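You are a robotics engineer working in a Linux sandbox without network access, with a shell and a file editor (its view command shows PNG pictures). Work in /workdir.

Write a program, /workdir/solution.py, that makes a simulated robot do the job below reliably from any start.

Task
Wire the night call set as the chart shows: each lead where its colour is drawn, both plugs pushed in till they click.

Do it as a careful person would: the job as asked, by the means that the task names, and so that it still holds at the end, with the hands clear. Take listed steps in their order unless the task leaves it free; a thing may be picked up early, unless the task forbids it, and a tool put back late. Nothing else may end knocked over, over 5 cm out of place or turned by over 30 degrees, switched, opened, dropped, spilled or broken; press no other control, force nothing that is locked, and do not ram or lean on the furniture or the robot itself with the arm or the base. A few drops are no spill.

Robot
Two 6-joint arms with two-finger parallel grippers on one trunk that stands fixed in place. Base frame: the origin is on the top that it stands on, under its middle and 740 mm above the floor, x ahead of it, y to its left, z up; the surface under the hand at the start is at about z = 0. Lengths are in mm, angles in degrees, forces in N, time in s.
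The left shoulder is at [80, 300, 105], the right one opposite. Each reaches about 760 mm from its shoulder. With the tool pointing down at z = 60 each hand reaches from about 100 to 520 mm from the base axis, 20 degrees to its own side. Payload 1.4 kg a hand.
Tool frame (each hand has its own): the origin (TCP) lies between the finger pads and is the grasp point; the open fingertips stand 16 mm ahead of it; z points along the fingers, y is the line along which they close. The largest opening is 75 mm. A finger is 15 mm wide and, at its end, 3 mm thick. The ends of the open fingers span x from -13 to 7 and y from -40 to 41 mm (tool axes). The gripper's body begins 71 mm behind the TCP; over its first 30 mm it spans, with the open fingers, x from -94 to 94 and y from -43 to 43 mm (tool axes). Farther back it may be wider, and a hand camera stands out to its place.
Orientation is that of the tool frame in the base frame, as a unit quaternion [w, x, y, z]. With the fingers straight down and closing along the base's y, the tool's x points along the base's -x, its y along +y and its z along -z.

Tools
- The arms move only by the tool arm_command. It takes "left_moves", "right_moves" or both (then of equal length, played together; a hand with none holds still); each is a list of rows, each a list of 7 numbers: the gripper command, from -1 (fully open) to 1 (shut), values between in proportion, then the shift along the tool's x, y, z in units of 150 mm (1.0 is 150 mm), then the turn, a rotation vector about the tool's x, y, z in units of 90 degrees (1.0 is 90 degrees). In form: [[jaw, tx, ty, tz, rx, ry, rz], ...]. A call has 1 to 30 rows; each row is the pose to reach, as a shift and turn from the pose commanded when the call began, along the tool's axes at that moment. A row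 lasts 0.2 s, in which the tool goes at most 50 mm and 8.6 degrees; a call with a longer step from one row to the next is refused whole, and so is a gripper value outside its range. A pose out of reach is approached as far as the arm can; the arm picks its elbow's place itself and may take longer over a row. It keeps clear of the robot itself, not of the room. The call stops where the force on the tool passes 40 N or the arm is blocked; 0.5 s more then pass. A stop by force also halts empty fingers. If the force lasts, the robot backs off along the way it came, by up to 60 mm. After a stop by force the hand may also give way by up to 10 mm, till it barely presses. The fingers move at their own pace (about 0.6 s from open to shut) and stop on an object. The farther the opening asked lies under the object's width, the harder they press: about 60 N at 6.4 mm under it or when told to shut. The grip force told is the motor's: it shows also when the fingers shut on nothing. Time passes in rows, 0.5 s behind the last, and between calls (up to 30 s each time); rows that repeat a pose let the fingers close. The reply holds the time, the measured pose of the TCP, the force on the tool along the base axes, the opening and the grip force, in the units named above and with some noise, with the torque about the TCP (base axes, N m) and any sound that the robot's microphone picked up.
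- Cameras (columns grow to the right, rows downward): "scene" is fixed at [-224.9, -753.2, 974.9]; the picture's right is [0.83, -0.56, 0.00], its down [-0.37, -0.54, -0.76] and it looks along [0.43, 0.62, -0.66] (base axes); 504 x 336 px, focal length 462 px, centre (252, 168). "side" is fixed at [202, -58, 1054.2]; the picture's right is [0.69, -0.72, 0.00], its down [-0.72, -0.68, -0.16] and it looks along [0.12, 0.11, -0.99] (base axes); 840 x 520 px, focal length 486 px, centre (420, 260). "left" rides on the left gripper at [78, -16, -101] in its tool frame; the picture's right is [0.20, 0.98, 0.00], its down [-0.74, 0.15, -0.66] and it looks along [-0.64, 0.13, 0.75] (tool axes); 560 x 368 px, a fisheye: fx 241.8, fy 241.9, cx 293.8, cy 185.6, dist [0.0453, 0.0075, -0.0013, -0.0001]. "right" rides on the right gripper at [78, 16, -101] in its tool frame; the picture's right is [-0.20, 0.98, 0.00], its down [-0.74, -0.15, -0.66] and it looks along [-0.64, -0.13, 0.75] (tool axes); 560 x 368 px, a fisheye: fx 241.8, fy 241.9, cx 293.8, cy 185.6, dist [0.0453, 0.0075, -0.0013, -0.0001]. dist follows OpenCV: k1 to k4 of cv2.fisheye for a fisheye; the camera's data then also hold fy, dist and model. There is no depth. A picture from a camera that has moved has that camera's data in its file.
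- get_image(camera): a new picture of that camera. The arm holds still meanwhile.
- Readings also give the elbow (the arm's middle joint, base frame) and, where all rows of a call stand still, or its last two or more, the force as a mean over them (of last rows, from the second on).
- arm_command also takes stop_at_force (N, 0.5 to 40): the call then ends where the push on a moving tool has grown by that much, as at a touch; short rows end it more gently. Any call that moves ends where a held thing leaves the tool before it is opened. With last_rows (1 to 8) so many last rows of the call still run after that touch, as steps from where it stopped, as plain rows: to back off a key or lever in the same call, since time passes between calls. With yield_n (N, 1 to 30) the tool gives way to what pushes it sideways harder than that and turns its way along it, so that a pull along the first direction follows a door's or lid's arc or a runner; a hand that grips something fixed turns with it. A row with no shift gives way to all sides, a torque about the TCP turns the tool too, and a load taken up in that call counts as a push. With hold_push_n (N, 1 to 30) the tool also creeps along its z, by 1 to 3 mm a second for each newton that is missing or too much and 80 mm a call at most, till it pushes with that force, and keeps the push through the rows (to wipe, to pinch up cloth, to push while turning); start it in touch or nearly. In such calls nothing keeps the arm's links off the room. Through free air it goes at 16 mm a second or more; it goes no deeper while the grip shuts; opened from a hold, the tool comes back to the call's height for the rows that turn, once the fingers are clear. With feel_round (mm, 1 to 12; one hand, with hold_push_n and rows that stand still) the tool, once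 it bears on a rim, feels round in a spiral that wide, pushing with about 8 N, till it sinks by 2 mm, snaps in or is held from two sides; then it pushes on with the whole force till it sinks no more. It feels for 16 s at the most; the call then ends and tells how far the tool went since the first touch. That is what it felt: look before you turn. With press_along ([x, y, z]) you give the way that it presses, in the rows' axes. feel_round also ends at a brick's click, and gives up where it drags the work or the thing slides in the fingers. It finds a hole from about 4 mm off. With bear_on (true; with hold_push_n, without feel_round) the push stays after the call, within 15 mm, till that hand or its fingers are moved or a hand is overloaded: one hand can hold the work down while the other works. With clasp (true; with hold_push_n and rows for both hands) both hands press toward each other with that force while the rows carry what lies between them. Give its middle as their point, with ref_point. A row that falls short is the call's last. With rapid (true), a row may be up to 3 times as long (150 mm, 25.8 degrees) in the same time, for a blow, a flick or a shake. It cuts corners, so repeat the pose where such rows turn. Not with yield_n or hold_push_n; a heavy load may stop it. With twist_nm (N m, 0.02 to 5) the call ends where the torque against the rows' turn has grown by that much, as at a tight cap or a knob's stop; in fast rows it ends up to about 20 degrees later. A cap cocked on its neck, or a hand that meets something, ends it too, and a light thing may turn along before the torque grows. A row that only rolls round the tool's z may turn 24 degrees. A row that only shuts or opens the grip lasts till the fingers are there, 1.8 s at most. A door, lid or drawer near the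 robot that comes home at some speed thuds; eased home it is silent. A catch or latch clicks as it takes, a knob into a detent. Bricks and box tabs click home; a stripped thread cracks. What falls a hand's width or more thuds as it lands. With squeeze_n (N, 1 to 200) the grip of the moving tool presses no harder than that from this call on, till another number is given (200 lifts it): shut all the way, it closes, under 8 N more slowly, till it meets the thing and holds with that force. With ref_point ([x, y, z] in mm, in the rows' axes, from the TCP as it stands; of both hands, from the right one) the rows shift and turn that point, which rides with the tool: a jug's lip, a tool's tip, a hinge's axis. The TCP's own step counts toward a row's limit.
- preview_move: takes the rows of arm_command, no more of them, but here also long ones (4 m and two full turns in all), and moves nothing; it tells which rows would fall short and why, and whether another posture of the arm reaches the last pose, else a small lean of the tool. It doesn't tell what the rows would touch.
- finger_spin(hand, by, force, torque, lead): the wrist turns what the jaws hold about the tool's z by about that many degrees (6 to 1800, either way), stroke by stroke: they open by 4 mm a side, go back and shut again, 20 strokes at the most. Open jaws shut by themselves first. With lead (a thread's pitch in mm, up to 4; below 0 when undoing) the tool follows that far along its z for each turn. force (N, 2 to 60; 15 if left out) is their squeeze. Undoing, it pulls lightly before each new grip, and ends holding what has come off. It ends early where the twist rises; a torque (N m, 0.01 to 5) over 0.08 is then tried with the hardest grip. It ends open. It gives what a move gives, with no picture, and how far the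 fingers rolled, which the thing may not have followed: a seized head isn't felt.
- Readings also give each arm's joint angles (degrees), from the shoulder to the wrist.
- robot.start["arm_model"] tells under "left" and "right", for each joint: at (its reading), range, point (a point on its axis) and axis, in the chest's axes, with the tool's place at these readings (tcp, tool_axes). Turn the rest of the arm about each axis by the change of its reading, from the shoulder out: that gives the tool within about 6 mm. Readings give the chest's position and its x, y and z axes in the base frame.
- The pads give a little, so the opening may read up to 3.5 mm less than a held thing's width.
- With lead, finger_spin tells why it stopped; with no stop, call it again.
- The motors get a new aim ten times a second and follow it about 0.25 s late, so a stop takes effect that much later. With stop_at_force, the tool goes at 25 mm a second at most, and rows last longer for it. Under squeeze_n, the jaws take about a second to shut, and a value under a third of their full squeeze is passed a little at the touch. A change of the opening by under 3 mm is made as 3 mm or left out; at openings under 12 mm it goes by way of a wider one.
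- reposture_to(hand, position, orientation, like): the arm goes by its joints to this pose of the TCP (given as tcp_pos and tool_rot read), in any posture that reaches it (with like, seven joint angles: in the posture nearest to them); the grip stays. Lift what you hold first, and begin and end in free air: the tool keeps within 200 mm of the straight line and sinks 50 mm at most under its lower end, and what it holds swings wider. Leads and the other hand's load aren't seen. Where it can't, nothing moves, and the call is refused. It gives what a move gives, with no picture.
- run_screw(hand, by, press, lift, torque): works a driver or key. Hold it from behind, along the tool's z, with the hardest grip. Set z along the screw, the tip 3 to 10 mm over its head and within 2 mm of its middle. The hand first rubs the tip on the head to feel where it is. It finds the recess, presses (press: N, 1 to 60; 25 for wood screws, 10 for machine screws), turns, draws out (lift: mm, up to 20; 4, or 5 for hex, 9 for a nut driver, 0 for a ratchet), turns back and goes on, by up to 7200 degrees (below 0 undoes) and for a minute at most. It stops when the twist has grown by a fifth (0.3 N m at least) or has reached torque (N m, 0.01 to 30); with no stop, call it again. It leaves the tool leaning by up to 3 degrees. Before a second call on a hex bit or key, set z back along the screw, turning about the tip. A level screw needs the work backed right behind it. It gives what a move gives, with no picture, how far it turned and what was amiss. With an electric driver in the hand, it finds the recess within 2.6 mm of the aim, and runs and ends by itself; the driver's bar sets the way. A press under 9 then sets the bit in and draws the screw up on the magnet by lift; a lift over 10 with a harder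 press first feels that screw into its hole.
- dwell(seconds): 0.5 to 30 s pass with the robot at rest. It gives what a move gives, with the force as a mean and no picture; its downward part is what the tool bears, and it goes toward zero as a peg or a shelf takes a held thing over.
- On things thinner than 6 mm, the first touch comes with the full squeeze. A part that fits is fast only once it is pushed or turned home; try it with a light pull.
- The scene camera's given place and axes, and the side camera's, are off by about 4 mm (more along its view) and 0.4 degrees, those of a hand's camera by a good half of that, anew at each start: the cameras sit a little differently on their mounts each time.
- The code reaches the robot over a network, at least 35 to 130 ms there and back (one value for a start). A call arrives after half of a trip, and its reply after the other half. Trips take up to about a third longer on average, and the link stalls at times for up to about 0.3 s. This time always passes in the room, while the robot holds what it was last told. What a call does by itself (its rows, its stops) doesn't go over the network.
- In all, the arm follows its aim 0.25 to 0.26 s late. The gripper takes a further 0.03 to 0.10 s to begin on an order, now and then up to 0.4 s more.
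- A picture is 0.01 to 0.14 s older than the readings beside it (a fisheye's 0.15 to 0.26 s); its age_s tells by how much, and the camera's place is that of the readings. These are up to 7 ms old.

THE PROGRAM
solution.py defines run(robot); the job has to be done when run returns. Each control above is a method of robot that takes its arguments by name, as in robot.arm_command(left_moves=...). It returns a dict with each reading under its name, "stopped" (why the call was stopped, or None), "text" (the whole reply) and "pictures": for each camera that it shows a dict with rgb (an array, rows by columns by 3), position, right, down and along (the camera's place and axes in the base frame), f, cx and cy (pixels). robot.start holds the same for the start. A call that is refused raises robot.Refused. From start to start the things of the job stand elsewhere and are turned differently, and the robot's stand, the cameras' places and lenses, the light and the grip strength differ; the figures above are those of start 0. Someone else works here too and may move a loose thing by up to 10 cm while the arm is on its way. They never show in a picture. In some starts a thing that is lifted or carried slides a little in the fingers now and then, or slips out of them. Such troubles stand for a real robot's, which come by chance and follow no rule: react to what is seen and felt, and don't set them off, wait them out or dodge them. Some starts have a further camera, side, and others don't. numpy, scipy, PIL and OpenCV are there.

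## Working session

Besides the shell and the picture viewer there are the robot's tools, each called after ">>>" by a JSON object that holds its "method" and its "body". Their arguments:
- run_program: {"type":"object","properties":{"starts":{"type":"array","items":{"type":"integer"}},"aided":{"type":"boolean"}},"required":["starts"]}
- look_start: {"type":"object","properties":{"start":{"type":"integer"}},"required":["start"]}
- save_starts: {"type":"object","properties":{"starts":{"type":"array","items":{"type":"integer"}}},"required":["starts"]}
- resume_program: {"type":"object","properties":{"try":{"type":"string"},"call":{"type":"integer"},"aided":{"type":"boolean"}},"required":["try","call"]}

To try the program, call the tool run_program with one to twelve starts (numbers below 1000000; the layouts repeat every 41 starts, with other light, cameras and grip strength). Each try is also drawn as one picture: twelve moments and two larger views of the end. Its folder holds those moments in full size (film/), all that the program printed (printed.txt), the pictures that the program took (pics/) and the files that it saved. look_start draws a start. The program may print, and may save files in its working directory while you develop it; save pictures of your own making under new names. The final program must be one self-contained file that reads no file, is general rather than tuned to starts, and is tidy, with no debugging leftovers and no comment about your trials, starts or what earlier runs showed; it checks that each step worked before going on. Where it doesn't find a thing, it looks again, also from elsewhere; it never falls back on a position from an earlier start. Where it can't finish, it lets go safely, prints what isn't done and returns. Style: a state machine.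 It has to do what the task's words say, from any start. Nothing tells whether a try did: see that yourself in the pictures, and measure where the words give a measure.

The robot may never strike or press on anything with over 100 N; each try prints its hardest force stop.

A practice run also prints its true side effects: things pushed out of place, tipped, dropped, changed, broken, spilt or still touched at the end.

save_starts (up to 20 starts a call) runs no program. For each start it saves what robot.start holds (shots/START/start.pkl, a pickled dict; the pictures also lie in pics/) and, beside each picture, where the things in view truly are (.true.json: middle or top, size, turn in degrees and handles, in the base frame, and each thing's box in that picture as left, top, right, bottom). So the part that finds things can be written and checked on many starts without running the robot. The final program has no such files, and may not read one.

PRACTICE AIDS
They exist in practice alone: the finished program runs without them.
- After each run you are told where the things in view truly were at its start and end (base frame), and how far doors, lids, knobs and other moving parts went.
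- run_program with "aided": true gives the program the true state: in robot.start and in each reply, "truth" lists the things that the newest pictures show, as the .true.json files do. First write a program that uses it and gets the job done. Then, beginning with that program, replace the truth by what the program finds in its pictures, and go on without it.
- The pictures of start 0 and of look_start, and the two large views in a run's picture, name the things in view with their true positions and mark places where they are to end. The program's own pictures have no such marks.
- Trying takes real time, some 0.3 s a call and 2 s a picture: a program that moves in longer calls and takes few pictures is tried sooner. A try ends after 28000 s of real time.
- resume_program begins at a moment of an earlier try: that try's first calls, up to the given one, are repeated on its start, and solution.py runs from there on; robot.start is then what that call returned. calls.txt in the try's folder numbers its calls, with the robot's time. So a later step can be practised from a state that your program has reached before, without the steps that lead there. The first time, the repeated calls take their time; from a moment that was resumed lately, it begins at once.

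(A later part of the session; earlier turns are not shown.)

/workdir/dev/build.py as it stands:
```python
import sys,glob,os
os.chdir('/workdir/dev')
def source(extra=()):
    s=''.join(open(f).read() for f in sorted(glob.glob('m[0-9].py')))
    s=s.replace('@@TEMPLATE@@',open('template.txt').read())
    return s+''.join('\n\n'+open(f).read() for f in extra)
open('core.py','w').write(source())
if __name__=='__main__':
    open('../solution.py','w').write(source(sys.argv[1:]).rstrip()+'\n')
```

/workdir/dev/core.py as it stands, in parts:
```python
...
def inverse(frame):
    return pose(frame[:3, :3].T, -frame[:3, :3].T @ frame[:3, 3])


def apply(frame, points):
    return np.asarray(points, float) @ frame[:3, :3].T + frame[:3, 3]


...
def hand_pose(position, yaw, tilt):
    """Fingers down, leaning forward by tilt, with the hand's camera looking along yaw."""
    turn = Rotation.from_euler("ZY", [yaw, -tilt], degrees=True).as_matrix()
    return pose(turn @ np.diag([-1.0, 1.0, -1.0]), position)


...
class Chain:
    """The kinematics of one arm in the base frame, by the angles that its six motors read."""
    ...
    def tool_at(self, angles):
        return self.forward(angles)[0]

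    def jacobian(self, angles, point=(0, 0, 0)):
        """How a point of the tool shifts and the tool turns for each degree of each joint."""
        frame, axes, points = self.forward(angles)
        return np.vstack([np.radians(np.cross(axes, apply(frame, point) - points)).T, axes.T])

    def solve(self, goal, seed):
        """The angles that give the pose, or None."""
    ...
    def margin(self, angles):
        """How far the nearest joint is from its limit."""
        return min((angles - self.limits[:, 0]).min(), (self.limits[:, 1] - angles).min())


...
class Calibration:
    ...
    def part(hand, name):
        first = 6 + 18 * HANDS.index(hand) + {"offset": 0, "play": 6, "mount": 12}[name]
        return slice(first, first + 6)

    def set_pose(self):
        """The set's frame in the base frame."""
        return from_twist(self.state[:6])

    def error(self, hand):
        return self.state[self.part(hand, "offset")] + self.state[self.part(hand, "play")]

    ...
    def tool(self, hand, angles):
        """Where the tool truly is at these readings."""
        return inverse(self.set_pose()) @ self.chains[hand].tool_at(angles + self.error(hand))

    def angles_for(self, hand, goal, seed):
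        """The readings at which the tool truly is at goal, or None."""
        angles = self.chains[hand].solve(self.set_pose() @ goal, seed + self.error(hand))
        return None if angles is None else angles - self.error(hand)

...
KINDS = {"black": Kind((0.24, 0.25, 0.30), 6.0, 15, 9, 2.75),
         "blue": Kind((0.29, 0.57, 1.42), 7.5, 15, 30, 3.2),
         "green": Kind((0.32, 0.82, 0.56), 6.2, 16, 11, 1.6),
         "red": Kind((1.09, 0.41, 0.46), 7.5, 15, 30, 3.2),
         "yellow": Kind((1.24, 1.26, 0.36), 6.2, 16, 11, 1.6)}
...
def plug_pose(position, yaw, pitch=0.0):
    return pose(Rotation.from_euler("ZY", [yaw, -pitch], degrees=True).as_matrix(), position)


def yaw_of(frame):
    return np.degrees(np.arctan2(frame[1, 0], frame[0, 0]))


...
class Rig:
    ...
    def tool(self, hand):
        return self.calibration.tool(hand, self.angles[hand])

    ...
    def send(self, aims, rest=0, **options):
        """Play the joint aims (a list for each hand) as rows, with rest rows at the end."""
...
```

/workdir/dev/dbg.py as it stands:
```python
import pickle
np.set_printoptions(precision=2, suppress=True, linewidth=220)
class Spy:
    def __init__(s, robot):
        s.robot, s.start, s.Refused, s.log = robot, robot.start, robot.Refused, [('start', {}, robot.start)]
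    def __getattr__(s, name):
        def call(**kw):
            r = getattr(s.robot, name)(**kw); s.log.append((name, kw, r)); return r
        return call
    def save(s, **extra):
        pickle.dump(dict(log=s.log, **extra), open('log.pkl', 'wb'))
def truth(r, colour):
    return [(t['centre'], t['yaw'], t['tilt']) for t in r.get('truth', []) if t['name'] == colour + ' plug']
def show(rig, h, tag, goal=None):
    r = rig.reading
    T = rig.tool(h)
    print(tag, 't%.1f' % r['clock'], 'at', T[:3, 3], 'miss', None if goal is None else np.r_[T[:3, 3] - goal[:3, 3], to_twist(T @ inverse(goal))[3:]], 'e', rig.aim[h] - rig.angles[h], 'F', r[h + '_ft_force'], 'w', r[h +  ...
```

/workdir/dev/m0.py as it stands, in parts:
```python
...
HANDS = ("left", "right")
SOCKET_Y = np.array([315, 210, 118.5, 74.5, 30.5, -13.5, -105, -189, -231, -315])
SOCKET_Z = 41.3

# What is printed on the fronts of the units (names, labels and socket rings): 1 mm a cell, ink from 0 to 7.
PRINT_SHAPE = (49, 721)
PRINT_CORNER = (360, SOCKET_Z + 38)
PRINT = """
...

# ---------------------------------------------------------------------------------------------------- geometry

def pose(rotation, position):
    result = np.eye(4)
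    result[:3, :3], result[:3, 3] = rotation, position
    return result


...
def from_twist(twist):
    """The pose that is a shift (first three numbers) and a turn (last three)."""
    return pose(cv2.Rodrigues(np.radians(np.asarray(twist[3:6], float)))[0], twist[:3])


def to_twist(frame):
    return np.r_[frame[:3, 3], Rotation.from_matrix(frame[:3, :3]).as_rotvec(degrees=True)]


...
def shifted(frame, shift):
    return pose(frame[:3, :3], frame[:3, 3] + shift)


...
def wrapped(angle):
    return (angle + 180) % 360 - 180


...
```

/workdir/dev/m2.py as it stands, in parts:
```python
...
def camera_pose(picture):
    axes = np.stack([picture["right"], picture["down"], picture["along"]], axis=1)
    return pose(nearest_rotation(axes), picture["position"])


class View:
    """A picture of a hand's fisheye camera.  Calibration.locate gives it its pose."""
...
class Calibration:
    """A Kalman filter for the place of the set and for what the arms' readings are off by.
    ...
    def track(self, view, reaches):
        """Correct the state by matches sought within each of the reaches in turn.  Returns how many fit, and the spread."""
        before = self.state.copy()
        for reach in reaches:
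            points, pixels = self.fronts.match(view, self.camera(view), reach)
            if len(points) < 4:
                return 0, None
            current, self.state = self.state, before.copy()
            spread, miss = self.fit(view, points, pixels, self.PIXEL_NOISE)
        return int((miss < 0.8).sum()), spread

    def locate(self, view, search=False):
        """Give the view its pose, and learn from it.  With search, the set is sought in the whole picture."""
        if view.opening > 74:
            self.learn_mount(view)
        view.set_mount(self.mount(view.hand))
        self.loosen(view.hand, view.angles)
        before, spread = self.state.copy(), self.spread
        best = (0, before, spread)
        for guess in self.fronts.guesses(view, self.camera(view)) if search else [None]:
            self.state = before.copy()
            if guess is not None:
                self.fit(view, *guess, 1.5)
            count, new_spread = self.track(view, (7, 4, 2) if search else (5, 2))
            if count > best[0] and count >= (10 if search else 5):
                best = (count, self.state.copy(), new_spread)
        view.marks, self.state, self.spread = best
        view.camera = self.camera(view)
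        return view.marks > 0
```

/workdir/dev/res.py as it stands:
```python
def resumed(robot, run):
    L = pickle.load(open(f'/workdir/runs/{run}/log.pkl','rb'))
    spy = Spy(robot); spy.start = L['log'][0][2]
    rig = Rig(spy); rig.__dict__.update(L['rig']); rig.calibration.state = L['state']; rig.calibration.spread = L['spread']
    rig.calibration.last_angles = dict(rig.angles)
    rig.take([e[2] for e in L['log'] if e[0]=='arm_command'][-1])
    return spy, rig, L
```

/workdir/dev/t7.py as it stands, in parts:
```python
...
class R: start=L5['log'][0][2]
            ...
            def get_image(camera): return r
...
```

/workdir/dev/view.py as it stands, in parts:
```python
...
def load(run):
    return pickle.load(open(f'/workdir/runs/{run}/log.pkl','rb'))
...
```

View /tmp/a.png

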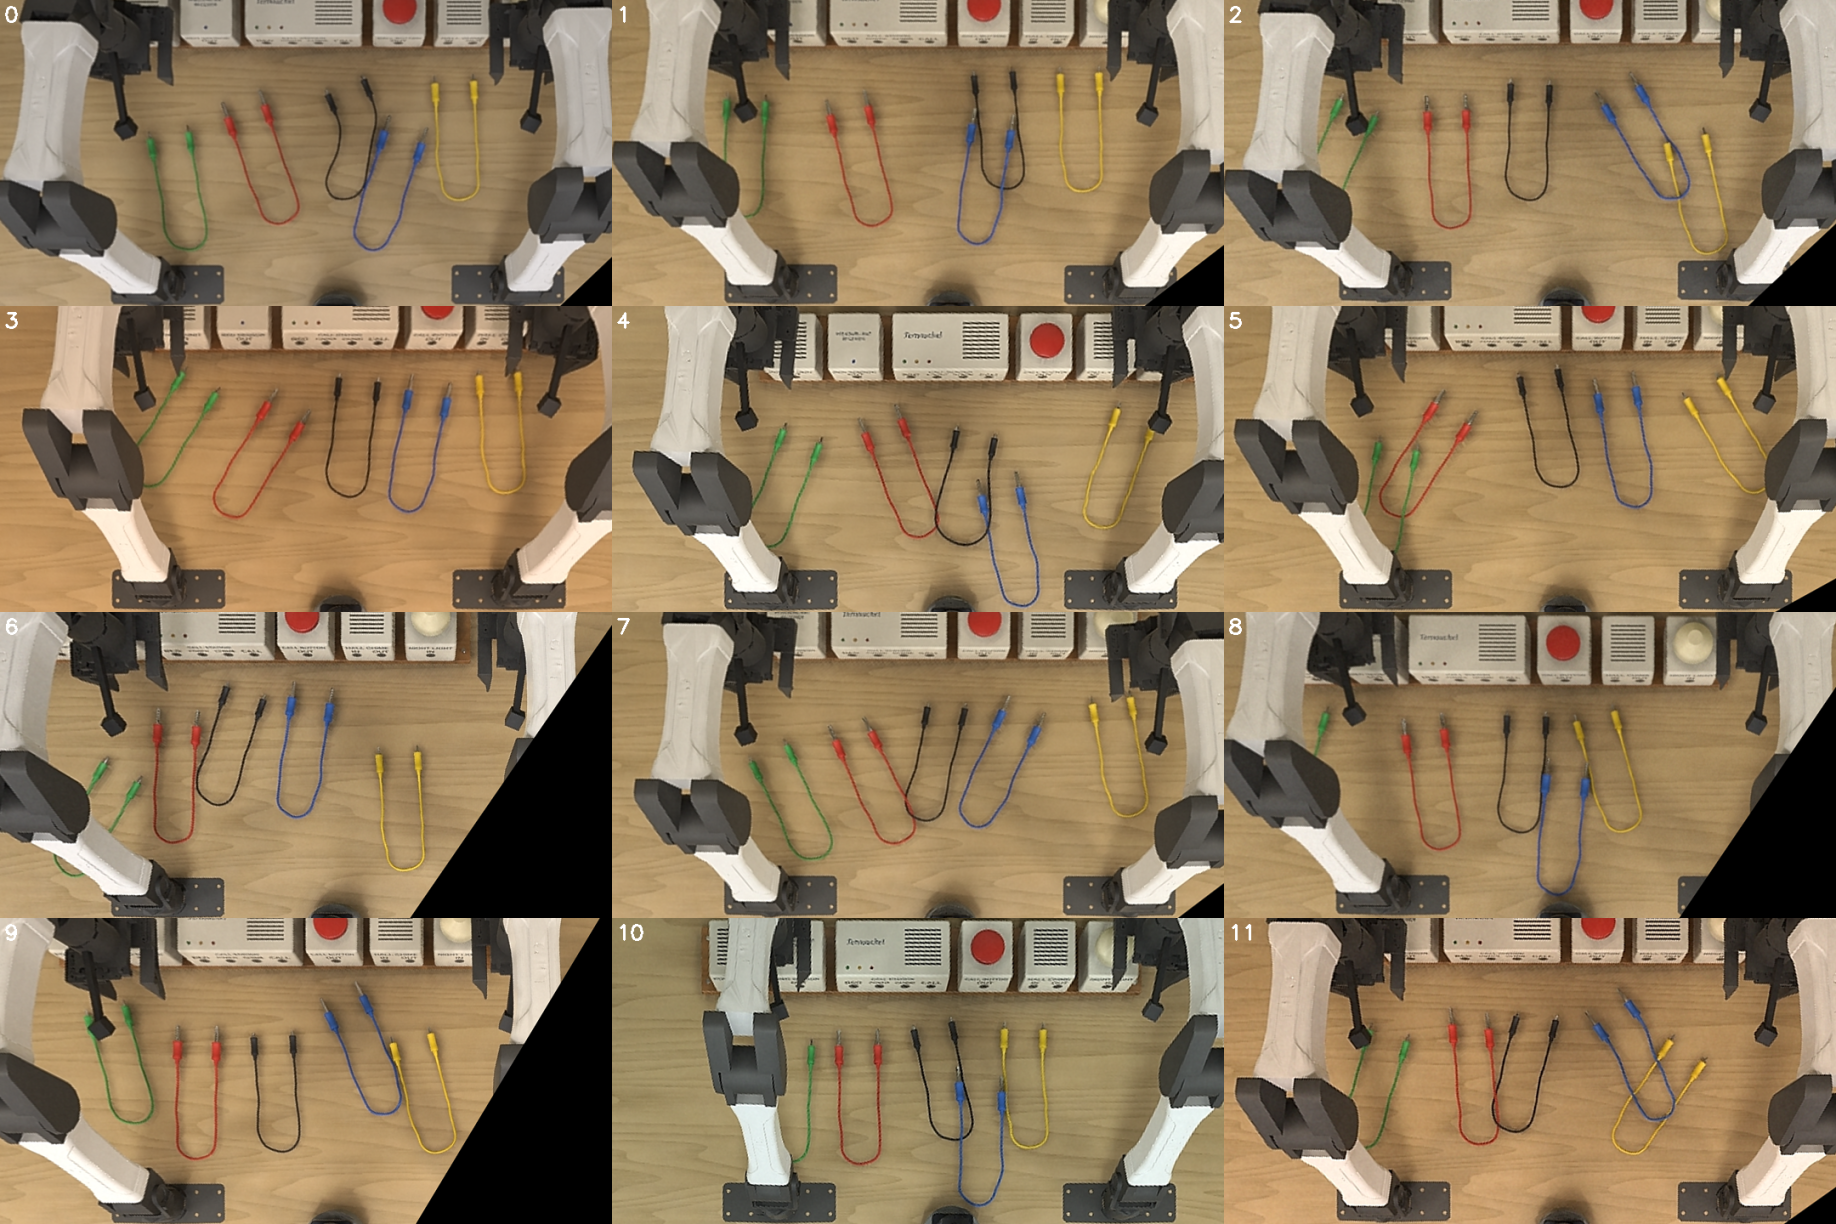

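```bash
cd /workdir/dev; cat > t9.py <<'EOF'
import build; from core import *; import json,pickle,glob
np.set_printoptions(precision=1, suppress=True, linewidth=220)
for s in range(30):
    T=json.load(open(glob.glob(f'../shots/{s}/pics/*side.true.json')[0]))
    T=T if isinstance(T,list) else T.get('things',T)
    odd=[(t['name'],t['centre'][2],t['tilt']) for t in T if 'plug' in t['name'] and (abs(t['tilt']-90)>1 or t['centre'][2]>{'red':8,'blu':8}.get(t['name'][:3],6))]
    if odd: print(s,odd)
S=pickle.load(open('../shots/0/start.pkl','rb')); ch=Chain(S,'left')
for tilt,z in ((30,17),(30,52),(40,52)):
  for yaw in (0,-30,30):
    if z>20 and yaw: continue
    print('tilt',tilt,'z',z,'yaw',yaw,' y:',*['%4d'%y for y in range(500,-301,-50)])
    for x in range(450,190,-50):
        row=[]
        for y in range(500,-301,-50):
            q=ch.home.copy(); G=hand_pose([x,y,z],yaw,tilt)
            q=ch.solve(hand_pose([(x+396)/2,(y+295)/2,80],yaw/2,tilt/2),q)
            q=None if q is None else ch.solve(G,q)
            row.append('   .' if q is None or ch.margin(q)<0 else '%4d'%ch.margin(q))
        print('   x',x,' '*14,*row)
EOF
python3 t9.py
```

```text
10 [('blue plug', 8.0, 88)]
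12 [('yellow plug', 7.0, 88)]
13 [('yellow plug', 7.0, 87)]
16 [('blue plug', 8.0, 88)]
17 [('blue plug', 8.0, 87)]
21 [('red plug', 8.0, 87)]
26 [('blue plug', 8.0, 87)]
28 [('red plug', 8.0, 88)]
tilt 30 z 17 yaw 0  y:  500  450  400  350  300  250  200  150  100   50    0  -50 -100 -150 -200 -250 -300
   x 450                  60   64   62   59   58   59   62   64   60   55   49   41   28    .    .    .    .
   x 400                  62   55   50   47   46   47   50   55   62   58   52   45   35    .    .    .    .
   x 350                  53   45   40   36   35   36   40   45   53   58   53   47   38   26    .    .    .
   x 300                  45   37   31   27   26   27   31   37   45   54   52   47   39   29    .    .    .
   x 250                  39   31   24   20   18   20   24   31   39   49   50   45   38   29   11    .    .
   x 200                  35   27   20   15   14   15   20   27   35   46   46   42   36   27   13    .    .
tilt 30 z 17 yaw -30  y:  500  450  400  350  300  250  200  150  100   50    0  -50 -100 -150 -200 -250 -300
   x 450                  44   50   55   59   61   60   62   65   65   62   58   53   45    .    .    .    .
   x 400                  46   52   56   52   49   48   50   53   59   66   62   58   51   41    .    .    .
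   x 350                  46   51   46   41   38   37   39   43   48   56   65   60   54   46   31    .    .
   x 300                  41   45   38   32   29   28   29   34   40   48   58   62   56   49   38    .    .
   x 250                  32   39   31   25   21   20   22   26   33   42   52   61   57   50   40    .    .
   x 200                  21   28   26   20   16   15   16   21   28   37   48   60   55   49   40   22    .
tilt 30 z 17 yaw 30  y:  500  450  400  350  300  250  200  150  100   50    0  -50 -100 -150 -200 -250 -300
   x 450                  65   65   62   60   61   59   55   50   44   37   28   14    .    .    .    .    .
   x 400                  59   53   50   48   49   52   56   52   46   39   31   21    .    .    .    .    .
   x 350                  48   43   39   37   38   41   46   51   46   39   32   23   11    .    .    .    .
   x 300                  40   34   29   28   29   32   38   45   41   35   30   24   13    .    .    .    .
   x 250                  33   26   22   20   21   25   31   39   32   26   22   18   13    .    .    .    .
   x 200                  28   21   16   15   16   20   26   28   21   16   13   10    9    .    .    .    .
tilt 30 z 52 yaw 0  y:  500  450  400  350  300  250  200  150  100   50    0  -50 -100 -150 -200 -250 -300
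   x 450                  53   56   58   60   60   60   58   56   53   48   42   33   15    .    .    .    .
   x 400                  54   58   55   52   51   52   55   58   54   50   45   38   27    .    .    .    .
   x 350                  54   50   45   42   41   42   45   50   54   51   46   39   31   16    .    .    .
   x 300                  50   43   37   33   32   33   37   43   50   49   45   39   32   21    .    .    .
   x 250                  45   37   31   27   26   27   31   37   45   46   42   37   31   21    .    .    .
   x 200                  41   33   27   23   22   23   27   33   41   41   38   34   28   20    .    .    .
tilt 40 z 52 yaw 0  y:  500  450  400  350  300  250  200  150  100   50    0  -50 -100 -150 -200 -250 -300
   x 450                  67   60   55   52   51   52   55   60   67   63   57   49   39    .    .    .    .
   x 400                  57   50   44   41   40   41   44   49   57   61   58   51   42   28    .    .    .
   x 350                  49   41   35   32   31   32   35   41   49   58   56   50   42   31    .    .    .
   x 300                  43   35   28   25   23   25   28   35   42   52   53   48   40   30    .    .    .
   x 250                  39   30   24   20   18   20   24   30   39   49   48   43   37   28   11    .    .
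   x 200                  37   29   22   18   17   18   22   29   37   44   42   37   32   23    8    .    .
```

```bash
cd /workdir/dev; cat > e6.py <<'EOF'
def run(robot):
    robot, rig, L = resumed(robot, '005_start0'); cal = rig.calibration; h='right'; held = L['held']; k = KINDS['yellow']
    K = np.array([80,80,80,10,10,10.]); rng = np.random.default_rng(0); rec=[]
    def tip(): return apply(rig.tool(h) @ held, [k.tip,0,0]) - [0,-315,42.2]
    def look(tag, want):
        s, p = cal.state.copy(), cal.spread.copy(); a = tip()
        v = rig.look(h); print(tag, 'want', want, 'read', a-want, 'seen', tip()-want, 'e', rig.aim[h]-rig.angles[h], v.marks)
        rec.append((tag, rig.aim[h], rig.angles[h], rig.tool(h))); cal.state, cal.spread = s, p
    def at(x, dy=0, dz=0): return plug_pose([-k.tip+x, -315+dy, 42.2+dz], 0) @ inverse(held)
    def Q(p): return cal.angles_for(h, at(*p), rig.angles[h])
    try:
        cal.state[cal.part(h,'play')] = 0
        f = rig.FRICTION
        rig.send({h:[Q([-15,0,0])+rig.sag[h]]},1)
        for i in range(8):
            p = np.array([-15,0,0]) + rng.uniform(-3,3,3); q = Q(p) + rig.sag[h]
            rig.send({h:[q + (-1)**j*(f*a+b) for j,(a,b) in enumerate(zip(np.linspace(1.2,0.6,12),np.linspace(0.4,0,12)))]+[q]})
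            look('dither', p)
        for i in range(8):
            p = np.array([-15,0,0]) + rng.uniform(-3,3,3); q = Q(p) + rig.sag[h]
            way = np.array([1,1,-1,1,1,1])
            rig.send({h:[q + way*f - way*(2*f+0.8)*a for a in (1,1,0.6,0.35,0.2,0.1,0.03,0)]})
            look('oneway', p)
    finally:
        robot.save(rec=rec)
EOF
python3 build.py dbg.py res.py e6.py
```

```text
(no output)
```

>>> {"method": "resume_program", "body": {"try": "005_start0", "call": 34}}

```text
start 0: the program ran to its end; ended at 74 s after 33 calls; force stops 0; side effects: call yellow lead b is still touched; picture: runs/008_start0/film.png
truly, at the start (base frame, mm): black lead middle [285.0, -25.0, 2.0]; black plug middle [380.0, 11.0, 6.0], turned -68.0 degrees; black plug middle [406.0, -52.0, 6.0], turned -68.0 degrees; blue lead middle [197.0, -76.0, 3.0]; blue plug middle [325.0, -81.0, 8.0], turned -108.0 degrees; blue plug middle [304.0, -146.0, 8.0], turned -108.0 degrees; red lead middle [243.0, 119.0, 3.0]; red plug middle [348.0, 191.0, 8.0], turned -71.0 degrees; red plug middle [370.0, 126.0, 8.0], turned -71.0 degrees; green lead middle [196.0, 273.0, 2.0]; green plug middle [303.0, 326.0, 6.0], turned -80.0 degrees; green plug middle [315.0, 259.0, 6.0], turned -80.0 degrees; yellow lead middle [287.0, -212.0, 2.0]; yellow plug middle [401.0, -171.0, 6.0], turned -87.0 degrees; yellow plug middle [404.0, -239.0, 6.0], turned -87.0 degrees
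truly, at the end (base frame, mm): black lead middle [285.0, -25.0, 2.0]; black plug middle [380.0, 11.0, 6.0], turned -68.0 degrees; black plug middle [406.0, -52.0, 6.0], turned -68.0 degrees; blue lead middle [197.0, -76.0, 3.0]; blue plug middle [325.0, -81.0, 8.0], turned -108.0 degrees; blue plug middle [304.0, -146.0, 8.0], turned -108.0 degrees; red lead middle [243.0, 119.0, 3.0]; red plug middle [348.0, 191.0, 8.0], turned -71.0 degrees; red plug middle [370.0, 126.0, 8.0], turned -71.0 degrees; green lead middle [196.0, 273.0, 2.0]; green plug middle [303.0, 326.0, 6.0], turned -80.0 degrees; green plug middle [315.0, 259.0, 6.0], turned -80.0 degrees; yellow lead middle [313.0, -271.0, 12.0]; yellow plug middle [403.0, -172.0, 6.0], turned -63.0 degrees; yellow plug middle [437.0, -317.0, 42.0], turned -89.0 degrees
dither want [-14.18  -1.38  -2.75] read [-3.05  1.16 -2.52] seen [-2.98  1.44 -2.31] e [ 0.13 -0.11 -0.33 -0.16  0.22  0.02] 15
dither want [-17.9    1.88   2.48] read [-1.95  1.77 -1.21] seen [-2.04  1.02 -0.82] e [-0.13 -0.11 -0.08 -0.24 -0.11 -0.03] 15
dither want [-14.36   1.38   0.26] read [-1.06  1.11 -1.35] seen [-0.99  1.99 -1.  ] e [-0.   -0.16 -0.17  0.11 -0.03  0.07] 15
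dither want [-12.39   1.9   -2.98] read [-2.38  0.66 -1.94] seen [-2.52  0.61 -1.77] e [ 0.06 -0.01 -0.42  0.11 -0.07 -0.09] 15
dither want [-12.86  -2.8    1.38] read [-1.43  1.39 -0.81] seen [-1.53  1.56 -0.6 ] e [-0.03  0.04 -0.32  0.16 -0.03  0.03] 15
dither want [-16.95   2.18   0.25] read [-2.    0.55 -1.31] seen [-2.13  1.29 -1.41] e [-0.01 -0.03 -0.25 -0.04 -0.24 -0.23] 15
dither want [-16.2   -0.46  -2.83] read [-1.11  1.79 -0.1 ] seen [-1.21  1.39  0.37] e [-0.04  0.03 -0.13 -0.02  0.1   0.11] 15
dither want [-17.25   1.02   0.88] read [-1.83  1.21 -0.54] seen [-1.63  1.19 -0.01] e [ 0.06  0.15 -0.35  0.09  0.12  0.09] 15
oneway want [-14.31  -0.7    2.98] read [-0.95  0.85 -0.11] seen [-1.06 -0.35  0.44] e [ 0.33  0.61 -0.88  0.53  0.46  0.46] 15
oneway want [-12.11   1.11   0.9 ] read [-0.98  0.91 -0.19] seen [-1.01 -0.3   0.23] e [ 0.36  0.51 -0.72  0.34  0.51  0.24] 14
oneway want [-13.87  -0.67  -2.19] read [-1.21  0.73 -1.2 ] seen [-0.84 -0.28 -0.38] e [ 0.39  0.31 -0.64  0.23  0.52  0.27] 14
oneway want [-13.67   0.15  -1.14] read [-1.57  0.61  0.34] seen [-1.52 -0.9   1.05] e [ 0.52  0.92 -1.22  0.77  0.76  0.44] 15
oneway want [-15.08   2.34   2.6 ] read [-0.58  1.15  0.24] seen [-0.51  0.21  0.76] e [ 0.35  0.54 -0.69  0.39  0.6   0.56] 15
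oneway want [-15.85   0.43  -1.07] read [-0.57  0.96 -0.01] seen [-1.21  0.25  0.36] e [ 0.13  0.45 -0.62  0.31  0.07  0.14] 15
oneway want [-14.43  -0.97  -0.65] read [-1.09  1.35 -1.03] seen [-1.57  0.48 -0.94] e [ 0.08  0.49 -0.9   0.56  0.07  0.2 ] 15
oneway want [-12.66  -1.64   0.74] read [-0.82  1.3  -0.95] seen [-0.76  0.34 -0.41] e [ 0.25  0.53 -0.99  0.73  0.42  0.39] 14
```

```bash
cd /workdir/dev; cat > e7.py <<'EOF'
def run(robot):
    robot, rig, L = resumed(robot, '005_start0'); cal = rig.calibration; h='right'; held = L['held']; k = KINDS['yellow']
    K = np.array([80,80,80,10,10,10.]); rng = np.random.default_rng(0); rec=[]
    def tip(): return apply(rig.tool(h) @ held, [k.tip,0,0]) - [0,-315,42.2]
    def look():
        s, p = cal.state.copy(), cal.spread.copy(); a = tip()
        v = rig.look(h); b = tip(); cal.state, cal.spread = s, p
        return b
    def at(x, dy=0, dz=0): return plug_pose([-k.tip+x, -315+dy, 42.2+dz], 0) @ inverse(held)
    def Q(p): return cal.angles_for(h, at(*p), rig.angles[h])
    try:
        cal.state[cal.part(h,'play')] = 0
        f = rig.FRICTION; way = np.array([1,1,-1,1,1,1])
        J = rig.chains[h].jacobian(Q([0,0,0]) + cal.error(h), apply(held,[k.tip,0,0]))[:3]
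        per = np.degrees(np.degrees(J.T @ cal.set_pose()[:3,0])/1000/K)
        for dy,dz in [(0,0),(1,0),(-1,0),(2,0),(-2,0),(0,1),(0,-1),(0,2),(0,-2),(3,0),(0,3),(0,-3)]:
            q0 = Q([-9,dy,dz]) + rig.sag[h]; q = Q([-1,dy,dz]) + rig.sag[h]
            rig.send({h:[q0 - way*f, q0 - way*(f+0.6), q0, q0 + way*f] + [q0+(q-q0)*a + way*f for a in (0.4,0.7,0.9,1)]})
            a = look()
            base = rig.aim[h]
            rig.send({h:[base + per*F for F in (1,2,3,4.5,6,7)]}, 1); b = look()
            print((dy,dz), 'before', a, 'after', b, rig.reading['stopped'])
            rig.send({h:[base + per*F for F in (4,1,0)]+[Q([-5,dy,dz])+rig.sag[h]-per*(3 if b[0]>2 else 0)-way*f, q0 - way*f]}, 1)
            if tip()[0] > -4: print('   still in', tip()); rig.send({h:[q0-way*f-per*5, q0-way*f]},1)
    finally:
        robot.save(rec=rec)
EOF
python3 build.py dbg.py res.py e7.py
```

```text
(no output)
```

>>> {"method": "resume_program", "body": {"try": "005_start0", "call": 34}}

```text
start 0: the program ran to its end; ended at 103 s after 60 calls; force stops 0; side effects: call yellow lead b is still touched; picture: runs/009_start0/film.png
truly, at the start (base frame, mm): black lead middle [285.0, -25.0, 2.0]; black plug middle [380.0, 11.0, 6.0], turned -68.0 degrees; black plug middle [406.0, -52.0, 6.0], turned -68.0 degrees; blue lead middle [197.0, -76.0, 3.0]; blue plug middle [325.0, -81.0, 8.0], turned -108.0 degrees; blue plug middle [304.0, -146.0, 8.0], turned -108.0 degrees; red lead middle [243.0, 119.0, 3.0]; red plug middle [348.0, 191.0, 8.0], turned -71.0 degrees; red plug middle [370.0, 126.0, 8.0], turned -71.0 degrees; green lead middle [196.0, 273.0, 2.0]; green plug middle [303.0, 326.0, 6.0], turned -80.0 degrees; green plug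 middle [315.0, 259.0, 6.0], turned -80.0 degrees; yellow lead middle [287.0, -212.0, 2.0]; yellow plug middle [401.0, -171.0, 6.0], turned -87.0 degrees; yellow plug middle [404.0, -239.0, 6.0], turned -87.0 degrees
truly, at the end (base frame, mm): black lead middle [285.0, -25.0, 2.0]; black plug middle [380.0, 11.0, 6.0], turned -68.0 degrees; black plug middle [406.0, -52.0, 6.0], turned -68.0 degrees; blue lead middle [197.0, -76.0, 3.0]; blue plug middle [325.0, -81.0, 8.0], turned -108.0 degrees; blue plug middle [304.0, -146.0, 8.0], turned -108.0 degrees; red lead middle [243.0, 119.0, 3.0]; red plug middle [348.0, 191.0, 8.0], turned -71.0 degrees; red plug middle [370.0, 126.0, 8.0], turned -71.0 degrees; green lead middle [196.0, 273.0, 2.0]; green plug middle [303.0, 326.0, 6.0], turned -80.0 degrees; green plug middle [315.0, 259.0, 6.0], turned -80.0 degrees; yellow lead middle [315.0, -275.0, 10.0]; yellow plug middle [403.0, -172.0, 6.0], turned -59.0 degrees; yellow plug middle [439.0, -314.0, 36.0], turned -89.0 degrees
(0, 0) before [-1.97 -0.3   0.52] after [ 2.39 -0.4  -0.03] None
(1, 0) before [-1.84  1.28  0.54] after [2.06 0.18 0.2 ] None
(-1, 0) before [-2.4  -0.42 -0.2 ] after [ 2.46 -0.28  0.24] None
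(2, 0) before [-2.65  1.5   0.26] after [2.22 0.17 0.22] None
(-2, 0) before [-2.71 -2.49  0.56] after [-1.59 -2.14  0.9 ] None
(0, 1) before [-2.08  0.55  1.05] after [2.95 0.28 0.33] None
(0, -1) before [-2.76 -0.49 -0.05] after [ 2.65 -0.28  0.14] None
(0, 2) before [-2.78 -0.53  2.01] after [ 0.65 -0.24  0.18] None
(0, -2) before [-2.68 -0.5  -1.73] after [ 5.76 -0.14  0.21] None
(3, 0) before [-2.39  2.6   0.09] after [-1.68  2.61 -0.04] None
(0, 3) before [-1.93 -0.6   4.38] after [-1.84 -0.79  3.19] None
(0, -3) before [-2.58 -0.64 -2.71] after [-1.56 -0.42 -2.39] None
```

```bash
cd /workdir/dev; ls ../runs/009_start0/pics | head -5; df -h /workdir | tail -1; python3 - <<'EOF'
import re
s=open('m0.py').read()
s=s.replace('''def pose(rotation, position):''','''class Trouble(Exception):
    """A step didn't go as it should."""


def pose(rotation, position):''') if False else s
s=s.replace('SOCKET_Z = 41.3\n','SOCKET_Z = 42.2\n').replace('PRINT_CORNER = (360, SOCKET_Z + 38)','PRINT_CORNER = (360, 79.3)')
s=s.replace('''"""


# ---------------------------------------------------------------------------------------------------- geometry''','''"""


class Trouble(Exception):
    """A step didn't go as it should."""


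# ---------------------------------------------------------------------------------------------------- geometry''')
open('m0.py','w').write(s)
s=open('m2.py').read()
s=s.replace("current, self.state = self.state, before.copy()","self.state = before.copy()")
open('m2.py','w').write(s)
EOF
cat > m4.py <<'EOF'
# ---------------------------------------------------------------------------------------------------- moving

class Rig:
    """Moves the arms in the set's frame and takes their pictures.

    The joints are soft and stick: a joint that turns trails its aim by its friction, around a sag that depends on
    the posture and is learnt from the readings.  A push bends each joint by its torque.  All this is added to the aim.
    """
    FRICTION = np.array([0.3, 0.6, 0.75, 0.5, 0.45, 0.35])
    STIFFNESS = np.array([80.0, 80, 80, 10, 10, 10])

    def __init__(self, robot):
        self.robot, self.reading = robot, robot.start
        self.chains = {hand: Chain(robot.start, hand) for hand in HANDS}
        self.calibration = Calibration(robot.start, self.chains)
        self.angles = {hand: self.chains[hand].home.copy() for hand in HANDS}
        self.aim = {hand: self.chains[hand].home.copy() for hand in HANDS}
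        self.sag = {hand: np.zeros(6) for hand in HANDS}
        self.jaw = {hand: 75.0 for hand in HANDS}
        self.clicked = False

    def take(self, reading):
        self.reading = reading
        self.clicked |= any(line.startswith("heard") and ("snap" in line or "click" in line)
                            for line in reading["text"].splitlines())
        for hand, chain in self.chains.items():
            w, x, y, z = reading[hand + "_tool_rot"]
            tool = pose(Rotation.from_quat([x, y, z, w]).as_matrix(), reading[hand + "_tcp_pos"])
            joints = np.array(reading[hand + "_joint angles"])[Chain.JOINTS]
            solved = chain.solve(tool, joints)
            self.angles[hand] = joints if solved is None else solved

    def tool(self, hand):
        return self.calibration.tool(hand, self.angles[hand])

    def opening(self, hand):
        return self.reading[hand + "_grip_width"]

    def reach(self, hand, goal, spare=5):
        """The readings at a pose, or None if a joint would come within spare degrees of its limit."""
        chain = self.chains[hand]
        in_base = self.calibration.set_pose() @ goal
        swing = np.degrees(np.arctan2(*(in_base[:2, 3] - chain.points[0, :2])[::-1]))
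        roll = wrapped(swing - yaw_of(in_base @ np.diag([-1, 1, 1, 1])))
        angles = self.calibration.angles_for(hand, goal, np.array([swing, 25, 100, 40, 90, np.clip(roll, -100, 100)]))
        return angles if angles is not None and chain.margin(angles) > spare else None

    def rows(self, hand, aims):
        """Rows through the aims, with more of them where a step would be too long."""
        chain, rows, kept = self.chains[hand], [], []
        origin, previous = inverse(chain.tool_at(self.aim[hand])), self.aim[hand]
        for aim in aims:
            aim = np.clip(aim, chain.limits[:, 0] + 0.2, chain.limits[:, 1] - 0.2)
            step = to_twist(inverse(chain.tool_at(previous)) @ chain.tool_at(aim))
            count = int(max(np.linalg.norm(step[:3]) / 46, np.linalg.norm(step[3:]) / 7.8)) + 1
            kept += list(np.linspace(previous, aim, count + 1)[1:])
            previous = aim
        return kept

    def send(self, aims, rest=0, **options):
        """Play the joint aims (a list for each hand), with rest rows at the end."""
        aims = {hand: self.rows(hand, path) for hand, path in aims.items()}
        count = max(len(path) for path in aims.values()) + rest
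        for first in range(0, count, 30):
            moves, last = {}, {}
            for hand, path in aims.items():
                part = (path + [path[-1]] * count)[first:min(first + 30, count)]
                origin = inverse(self.chains[hand].tool_at(self.aim[hand]))
                steps = [to_twist(origin @ self.chains[hand].tool_at(angles)) / [150, 150, 150, 90, 90, 90] for angles in part]
                moves[hand + "_moves"] = [[1 - 2 * self.jaw[hand] / 75, *map(float, step)] for step in steps]
                last[hand] = part[-1]
            self.take(self.robot.arm_command(**moves, **options))
            if self.reading["stopped"]:
                for hand in aims:
                    self.aim[hand] = self.angles[hand] + self.sag[hand]
                raise Trouble(self.reading["stopped"])
            self.aim.update(last)

    def plan(self, hand, goals, pace):
        """The readings along straight lines through the goals, at about pace mm a row."""
        angles, here, path = self.angles[hand], self.tool(hand), []
        for goal in goals:
            shift, turn = goal[:3, 3] - here[:3, 3], to_twist(inverse(here) @ goal)[3:]
            rows = int(max(np.linalg.norm(shift) / pace, np.linalg.norm(turn) / 6.5)) + 1
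            shares = np.arange(1, rows + 1) / rows
            for share in np.r_[shares[:-1], 1 - 0.3 / rows, 1] if goal is goals[-1] else shares:
                between = shifted(here @ from_twist(np.r_[0, 0, 0, turn * share]), shift * share)
                angles = self.calibration.angles_for(hand, between, angles)
                if angles is None or self.chains[hand].margin(angles) < -3:
                    raise Trouble("the way is out of reach")
                path.append(angles)
            here = goal
        return path

    def aims_along(self, hand, path):
        """The aims that make the joints follow a path, and the way that each joint turns last."""
        way, previous, aims = np.zeros(6), self.angles[hand], []
        lead = np.clip(self.aim[hand] - self.angles[hand] - self.sag[hand], -self.FRICTION, self.FRICTION)
        for angles in path:
            turning = np.abs(angles - previous) > 0.1
            way = np.where(turning, np.sign(angles - previous), way)
            previous = np.where(turning, angles, previous)
            lead = np.where(turning, 0.8 * way * self.FRICTION, lead)
            aims.append(angles + self.sag[hand] + lead)
        return aims, way

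    def move(self, goals, pace=45, rest=0, touching=False):
        """Move each hand along straight lines through its goals."""
        plans = {hand: self.aims_along(hand, self.plan(hand, poses, pace)) for hand, poses in goals.items()}
        self.send({hand: aims for hand, (aims, _) in plans.items()}, rest)
        for hand, (_, way) in plans.items():
            lead = self.aim[hand] - self.angles[hand] - self.sag[hand]
            friction = np.where(way != 0, 0.8 * way * self.FRICTION, np.clip(lead, -self.FRICTION, self.FRICTION))
            self.sag[hand] += 0 if touching else 0.6 * (lead - friction)

    def settle(self, hand, start, goal):
        """Go from start to the nearby goal so that every joint arrives from one side, which ends repeatably."""
        first, last = (self.plan(hand, [place], 1000)[-1] + self.sag[hand] for place in (start, goal))
        way = np.where(last - first < -0.15, -1, 1)
        lead = way * self.FRICTION
        self.send({hand: [first - lead, first - lead - 0.5 * way, first, first + lead]
                   + [first + (last - first) * share + lead for share in (0.4, 0.7, 0.9, 1)]})

    def trim(self, hand, goal):
        """Correct the sag by how far the hand has come to rest from its goal."""
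        self.sag[hand] += 0.8 * (self.plan(hand, [goal], 1000)[-1] - self.angles[hand])

    def pushing(self, hand, goal, point, force):
        """The aim that keeps the tool at goal while a point of it pushes with a force."""
        angles = self.plan(hand, [goal], 1000)[-1]
        levers = np.degrees(self.chains[hand].jacobian(angles + self.calibration.error(hand), point)[:3]) / 1000
        return angles + self.sag[hand] + np.degrees(levers.T @ self.calibration.set_pose()[:3, :3] @ force / self.STIFFNESS)

    def set_jaw(self, hand, opening):
        self.jaw[hand] = opening
        self.send({hand: [self.aim[hand]]}, rest=1)

    def look(self, hand, search=False):
        picture = self.robot.get_image(camera=hand)["pictures"][hand]
        angles = self.chains[hand].solve(camera_pose(picture) @ inverse(self.calibration.nominal[hand]), self.angles[hand])
        view = View(picture, hand, self.angles[hand] if angles is None else angles, self.opening(hand))
        self.calibration.locate(view, search)
        return view


EOF
cat > t10.py <<'EOF'
import build; from core import *; import pickle,time
np.set_printoptions(precision=1, suppress=True, linewidth=220)
class R: start=pickle.load(open('../shots/0/start.pkl','rb'))
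rig=Rig(R); rig.calibration.state[:6]=0
t=time.time()
for yaw in (-150,-120,-90,-60,0,60,90,120,150):
  for tilt in (34,10):
    print('yaw',yaw,'tilt',tilt, end='  ')
    for x in (420,300,180):
        print('x',x,*['  .' if (q:=rig.reach('left',hand_pose([x,y,17],yaw,tilt),0)) is None else '%3d'%rig.chains['left'].margin(q) for y in range(500,-201,-70)], end=' | ')
    print()
print(time.time()-t)
EOF
python3 t10.py
```

```text
040_right.json
040_right.png
042_right.json
042_right.png
044_right.json
/dev/vda        252G  2.2G   79G   3% /
yaw -150 tilt 34  x 420   .   .   .   .   .   .   .   .   .   .   . | x 300   .   .   .   .   .   .   .   .   .   .   . | x 180   .   .   .   .   .   .   .   .   .   .   . | 
yaw -150 tilt 10  x 420   .   .   .   .   .   .   .   .   .   .   . | x 300   .   .   .   .   .   .   .   .   .   .   . | x 180   .   .   .   .   .   .   .   .   .   .   . | 
yaw -120 tilt 34  x 420   .   .   .   .   .   .   .   .   .   .   . | x 300   .   .   .   .   .   .   .   .   .   .   . | x 180   .   .   .   .   .   .   .   .   .   .   . | 
yaw -120 tilt 10  x 420   .   .   .   .   .   .   .   .   .   .   . | x 300   .   .   .   .   .   .   .   .   .   .   . | x 180   .   .   .   .   .   .   .   .   .   .   . | 
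yaw -90 tilt 34  x 420   .   .   6  19  32  43  48  49  47  40   . | x 300   .   .   .  14  34  42  47  56  63  59  51 | x 180   .   .   .   2  20  21  27  38  52  69  62 | 
yaw -90 tilt 10  x 420   0   9  20  31  33  32  29  23   5   .   . | x 300   .   1  17  33  40  41  41  37  31  17   . | x 180   .   .   6  23  26  34  45  44  39  30   . | 
yaw -60 tilt 34  x 420  19  29  42  52  57  59  65  66  62  54   . | x 300   4  15  31  34  31  33  39  50  64  66  56 | x 180   .   .   4  18  14  16  24  36  51  69  61 | 
yaw -60 tilt 10  x 420  26  31  35  37  37  36  33  26   7   .   . | x 300  20  32  40  42  44  45  43  40  32  18   . | x 180   1  15  25  23  26  34  46  45  39  30   . | 
yaw 0 tilt 34  x 420  62  53  47  46  48  55  65  58  47  30   . | x 300  42  31  24  22  26  34  45  57  48  37   . | x 180  33  21  13  11  15  24  37  42  39  31  14 | 
yaw 0 tilt 10  x 420  34  38  41  41  40  37  33  25   6   .   . | x 300  43  45  46  44  46  45  41  36  28  14   . | x 180  42  32  25  23  26  34  42  39  33  23   . | 
yaw 60 tilt 34  x 420  63  58  57  49  38  26  17   2   .   .   . | x 300  37  32  31  36  26  12   2   .   .   .   . | x 180  21  15  14  20   .   .   .   .   .   .   . | 
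yaw 60 tilt 10  x 420  34  37  37  36  34  30  24  16   .   .   . | x 300  44  45  44  41  39  28  17   9   3   .   . | x 180  43  32  25  23  26  10   .   .   .   .   . | 
yaw 90 tilt 34  x 420  47  41  28  15   3   .   .   .   .   .   . | x 300  45  42  28   9   .   .   .   .   .   .   . | x 180  25  20  21   .   .   .   .   .   .   .   . | 
yaw 90 tilt 10  x 420  31  33  33  28  17   7   .   .   .   .   . | x 300  41  41  39  29  12   .   .   .   .   .   . | x 180  43  32  25  23   .   .   .   .   .   .   . | 
yaw 120 tilt 34  x 420   .   .   .   .   .   .   .   .   .   .   . | x 300   .   .   .   .   .   .   .   .   .   .   . | x 180   .   .   .   .   .   .   .   .   .   .   . | 
yaw 120 tilt 10  x 420   .   .   .   .   .   .   .   .   .   .   . | x 300   .   .   .   .   .   .   .   .   .   .   . | x 180   .   .   .   .   .   .   .   .   .   .   . | 
yaw 150 tilt 34  x 420   .   .   .   .   .   .   .   .   .   .   . | x 300   .   .   .   .   .   .   .   .   .   .   . | x 180   .   .   .   .   .   .   .   .   .   .   . | 
yaw 150 tilt 10  x 420   .   .   .   .   .   .   .   .   .   .   . | x 300   .   .   .   .   .   .   .   .   .   .   . | x 180   .   .   .   .   .   .   .   .   .   .   . | 
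0.9758808612823486
```

```bash
cd /workdir/dev; cat > t11.py <<'EOF'
import build; from core import *; import pickle,time
np.set_printoptions(precision=1, suppress=True, linewidth=220)
class R: start=pickle.load(open('../shots/0/start.pkl','rb'))
rig=Rig(R); rig.calibration.state[:6]=0
for yaw in (0,-60,-90,-100,-120):
    print(yaw, rig.reach('left',hand_pose([300,10,17],yaw,34),-1000), rig.reach('left',hand_pose([300,300,17],yaw,10),-1000))
EOF
python3 t11.py
```

```text
0 [ 57.7  15.6 114.1  30.5 118.2  52.7] [ -0.   -1.4 130.5  41.   90.   -0. ]
-60 [ 48.7   8.9 124.5  13.1  83.7  -9.4] [  2.9  -1.7 130.6  45.7  81.6 -56.7]
-90 [ 44.2  13.  118.1  23.7  66.4 -40.5] [  3.4  -2.  130.7  50.7  80.  -86.5]
-100 [ 43.2  15.4 114.4  30.   62.1 308.2] [  3.4  -2.  130.7  52.4  80.1 263.3]
-120 [ 41.9  21.7 104.8  45.6  56.8 284.3] [  3.1  -2.1 130.9  55.8  81.1 242.7]
```

```bash
cd /workdir/dev; python3 - <<'EOF'
s=open('m4.py').read()
s=s.replace('''        roll = wrapped(swing - yaw_of(in_base @ np.diag([-1, 1, 1, 1])))
        angles = self.calibration.angles_for(hand, goal, np.array([swing, 25, 100, 40, 90, np.clip(roll, -100, 100)]))
''','''        roll = np.clip(wrapped(yaw_of(in_base) + 180 - swing), -110, 110)
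        seed = np.array([swing * chain.axes[0, 2], 15, 110, 35, 90, roll * chain.axes[5, 2]])
        angles = self.calibration.angles_for(hand, goal, seed)
''')
open('m4.py','w').write(s)
EOF
python3 t10.py
```

```text
yaw -150 tilt 34  x 420   .   .   .   .   .   .   .   .   .   .   . | x 300   .   .   .   .   .   .   .   6  14   4   . | x 180   .   .   .   .   .   .  14  24  31  30  18 | 
yaw -150 tilt 10  x 420   .   .   .   .   .   .   0   8   .   .   . | x 300   .   .   .   .   .   2  12  20  22   9   . | x 180   .   .   .   .   6  23  32  36  32  23   . | 
yaw -120 tilt 34  x 420   .   .   .   .   .   9  20  21  17   .   . | x 300   .   .   .   .   0  16  31  42  42  38  26 | x 180   .   .   .   .   6  30  36  47  58  55  48 | 
yaw -120 tilt 10  x 420   .   .   .   1  12  22  25  19   2   .   . | x 300   .   .   .   3  19  32  36  33  27  14   . | x 180   .   .   .   9  26  34  42  41  36  27   . | 
yaw -90 tilt 34  x 420   .   .   6  19  32  43  48  49  47  40   . | x 300   .   .   .  14  34  42  47  56  63  59  51 | x 180   .   .   .   2  20  21  27  38  52  69  62 | 
yaw -90 tilt 10  x 420   0   9  20  31  33  32  29  23   5   .   . | x 300   .   1  17  33  40  41  41  37  31  17   . | x 180   .   .   6  23  26  34  45  44  39  30   . | 
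yaw -60 tilt 34  x 420  19  29  42  52  57  59  65  66  62  54   . | x 300   4  15  31  34  31  33  39  50  64  66  56 | x 180   .   .   4  18  14  16  24  36  51  69  61 | 
yaw -60 tilt 10  x 420  26  31  35  37  37  36  33  26   7   .   . | x 300  20  32  40  42  44  45  43  40  32  18   . | x 180   1  15  25  23  26  34  46  45  39  30   . | 
yaw 0 tilt 34  x 420  62  53  47  46  48  55  65  58  47  30   . | x 300  42  31  24  22  26  34  45  57  48  37   . | x 180  33  21  13  11  15  24  37  42  39  31  14 | 
yaw 0 tilt 10  x 420  34  38  41  41  40  37  33  25   6   .   . | x 300  42  45  46  44  46  45  41  36  28  13   . | x 180  42  32  25  23  26  34  42  39  33  23   . | 
yaw 60 tilt 34  x 420  63  58  57  49  38  26  17   2   .   .   . | x 300  37  32  31  36  26  12   2   .   .   .   . | x 180  21  15  14  20   .   .   .   .   .   .   . | 
yaw 60 tilt 10  x 420  34  37  37  36  34  30  24  16   .   .   . | x 300  44  45  44  41  39  28  17   9   3   .   . | x 180  43  32  25  23  26  10   .   .   .   .   . | 
yaw 90 tilt 34  x 420  47  41  28  15   3   .   .   .   .   .   . | x 300  45  42  28   9   .   .   .   .   .   .   . | x 180  25  20  21   .   .   .   .   .   .   .   . | 
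yaw 90 tilt 10  x 420  31  33  33  28  17   7   .   .   .   .   . | x 300  41  41  39  29  12   .   .   .   .   .   . | x 180  43  32  25  23   .   .   .   .   .   .   . | 
yaw 120 tilt 34  x 420  17   6   .   .   .   .   .   .   .   .   . | x 300  27  12   .   .   .   .   .   .   .   .   . | x 180  34  26   .   .   .   .   .   .   .   .   . | 
yaw 120 tilt 10  x 420  26  19   9   .   .   .   .   .   .   .   . | x 300  37  29  15   .   .   .   .   .   .   .   . | x 180  42  32  25   .   .   .   .   .   .   .   . | 
yaw 150 tilt 34  x 420   .   .   .   .   .   .   .   .   .   .   . | x 300   .   .   .   .   .   .   .   .   .   .   . | x 180  10   .   .   .   .   .   .   .   .   .   . | 
yaw 150 tilt 10  x 420   .   .   .   .   .   .   .   .   .   .   . | x 300  10   .   .   .   .   .   .   .   .   .   . | x 180  30  19   .   .   .   .   .   .   .   .   . | 
0.6163923740386963
```

```bash
cd /workdir/dev; ls m?.py; grep -n "def reach" -A 10 m4.py; grep -n "SOCKET_Z\|class Trouble" m0.py; tail -3 ../runs/009_start0/calls.txt; ls ../runs/009_start0/pics | tail -3
```

```text
m0.py
m1.py
m2.py
m3.py
m4.py
39:    def reach(self, hand, goal, spare=5):
40-        """The readings at a pose, or None if a joint would come within spare degrees of its limit."""
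41-        chain = self.chains[hand]
42-        in_base = self.calibration.set_pose() @ goal
43-        swing = np.degrees(np.arctan2(*(in_base[:2, 3] - chain.points[0, :2])[::-1]))
44-        roll = np.clip(wrapped(yaw_of(in_base) + 180 - swing), -110, 110)
45-        seed = np.array([swing * chain.axes[0, 2], 15, 110, 35, 90, roll * chain.axes[5, 2]])
46-        angles = self.calibration.angles_for(hand, goal, seed)
47-        return angles if angles is not None and chain.margin(angles) > spare else None
48-
49-    def rows(self, hand, aims):
16:SOCKET_Z = 42.2
26:class Trouble(Exception):
92 101.4 s arm_command
93 101.5 s get_image
94 103.4 s arm_command
108_right.png
110_right.json
110_right.png
```

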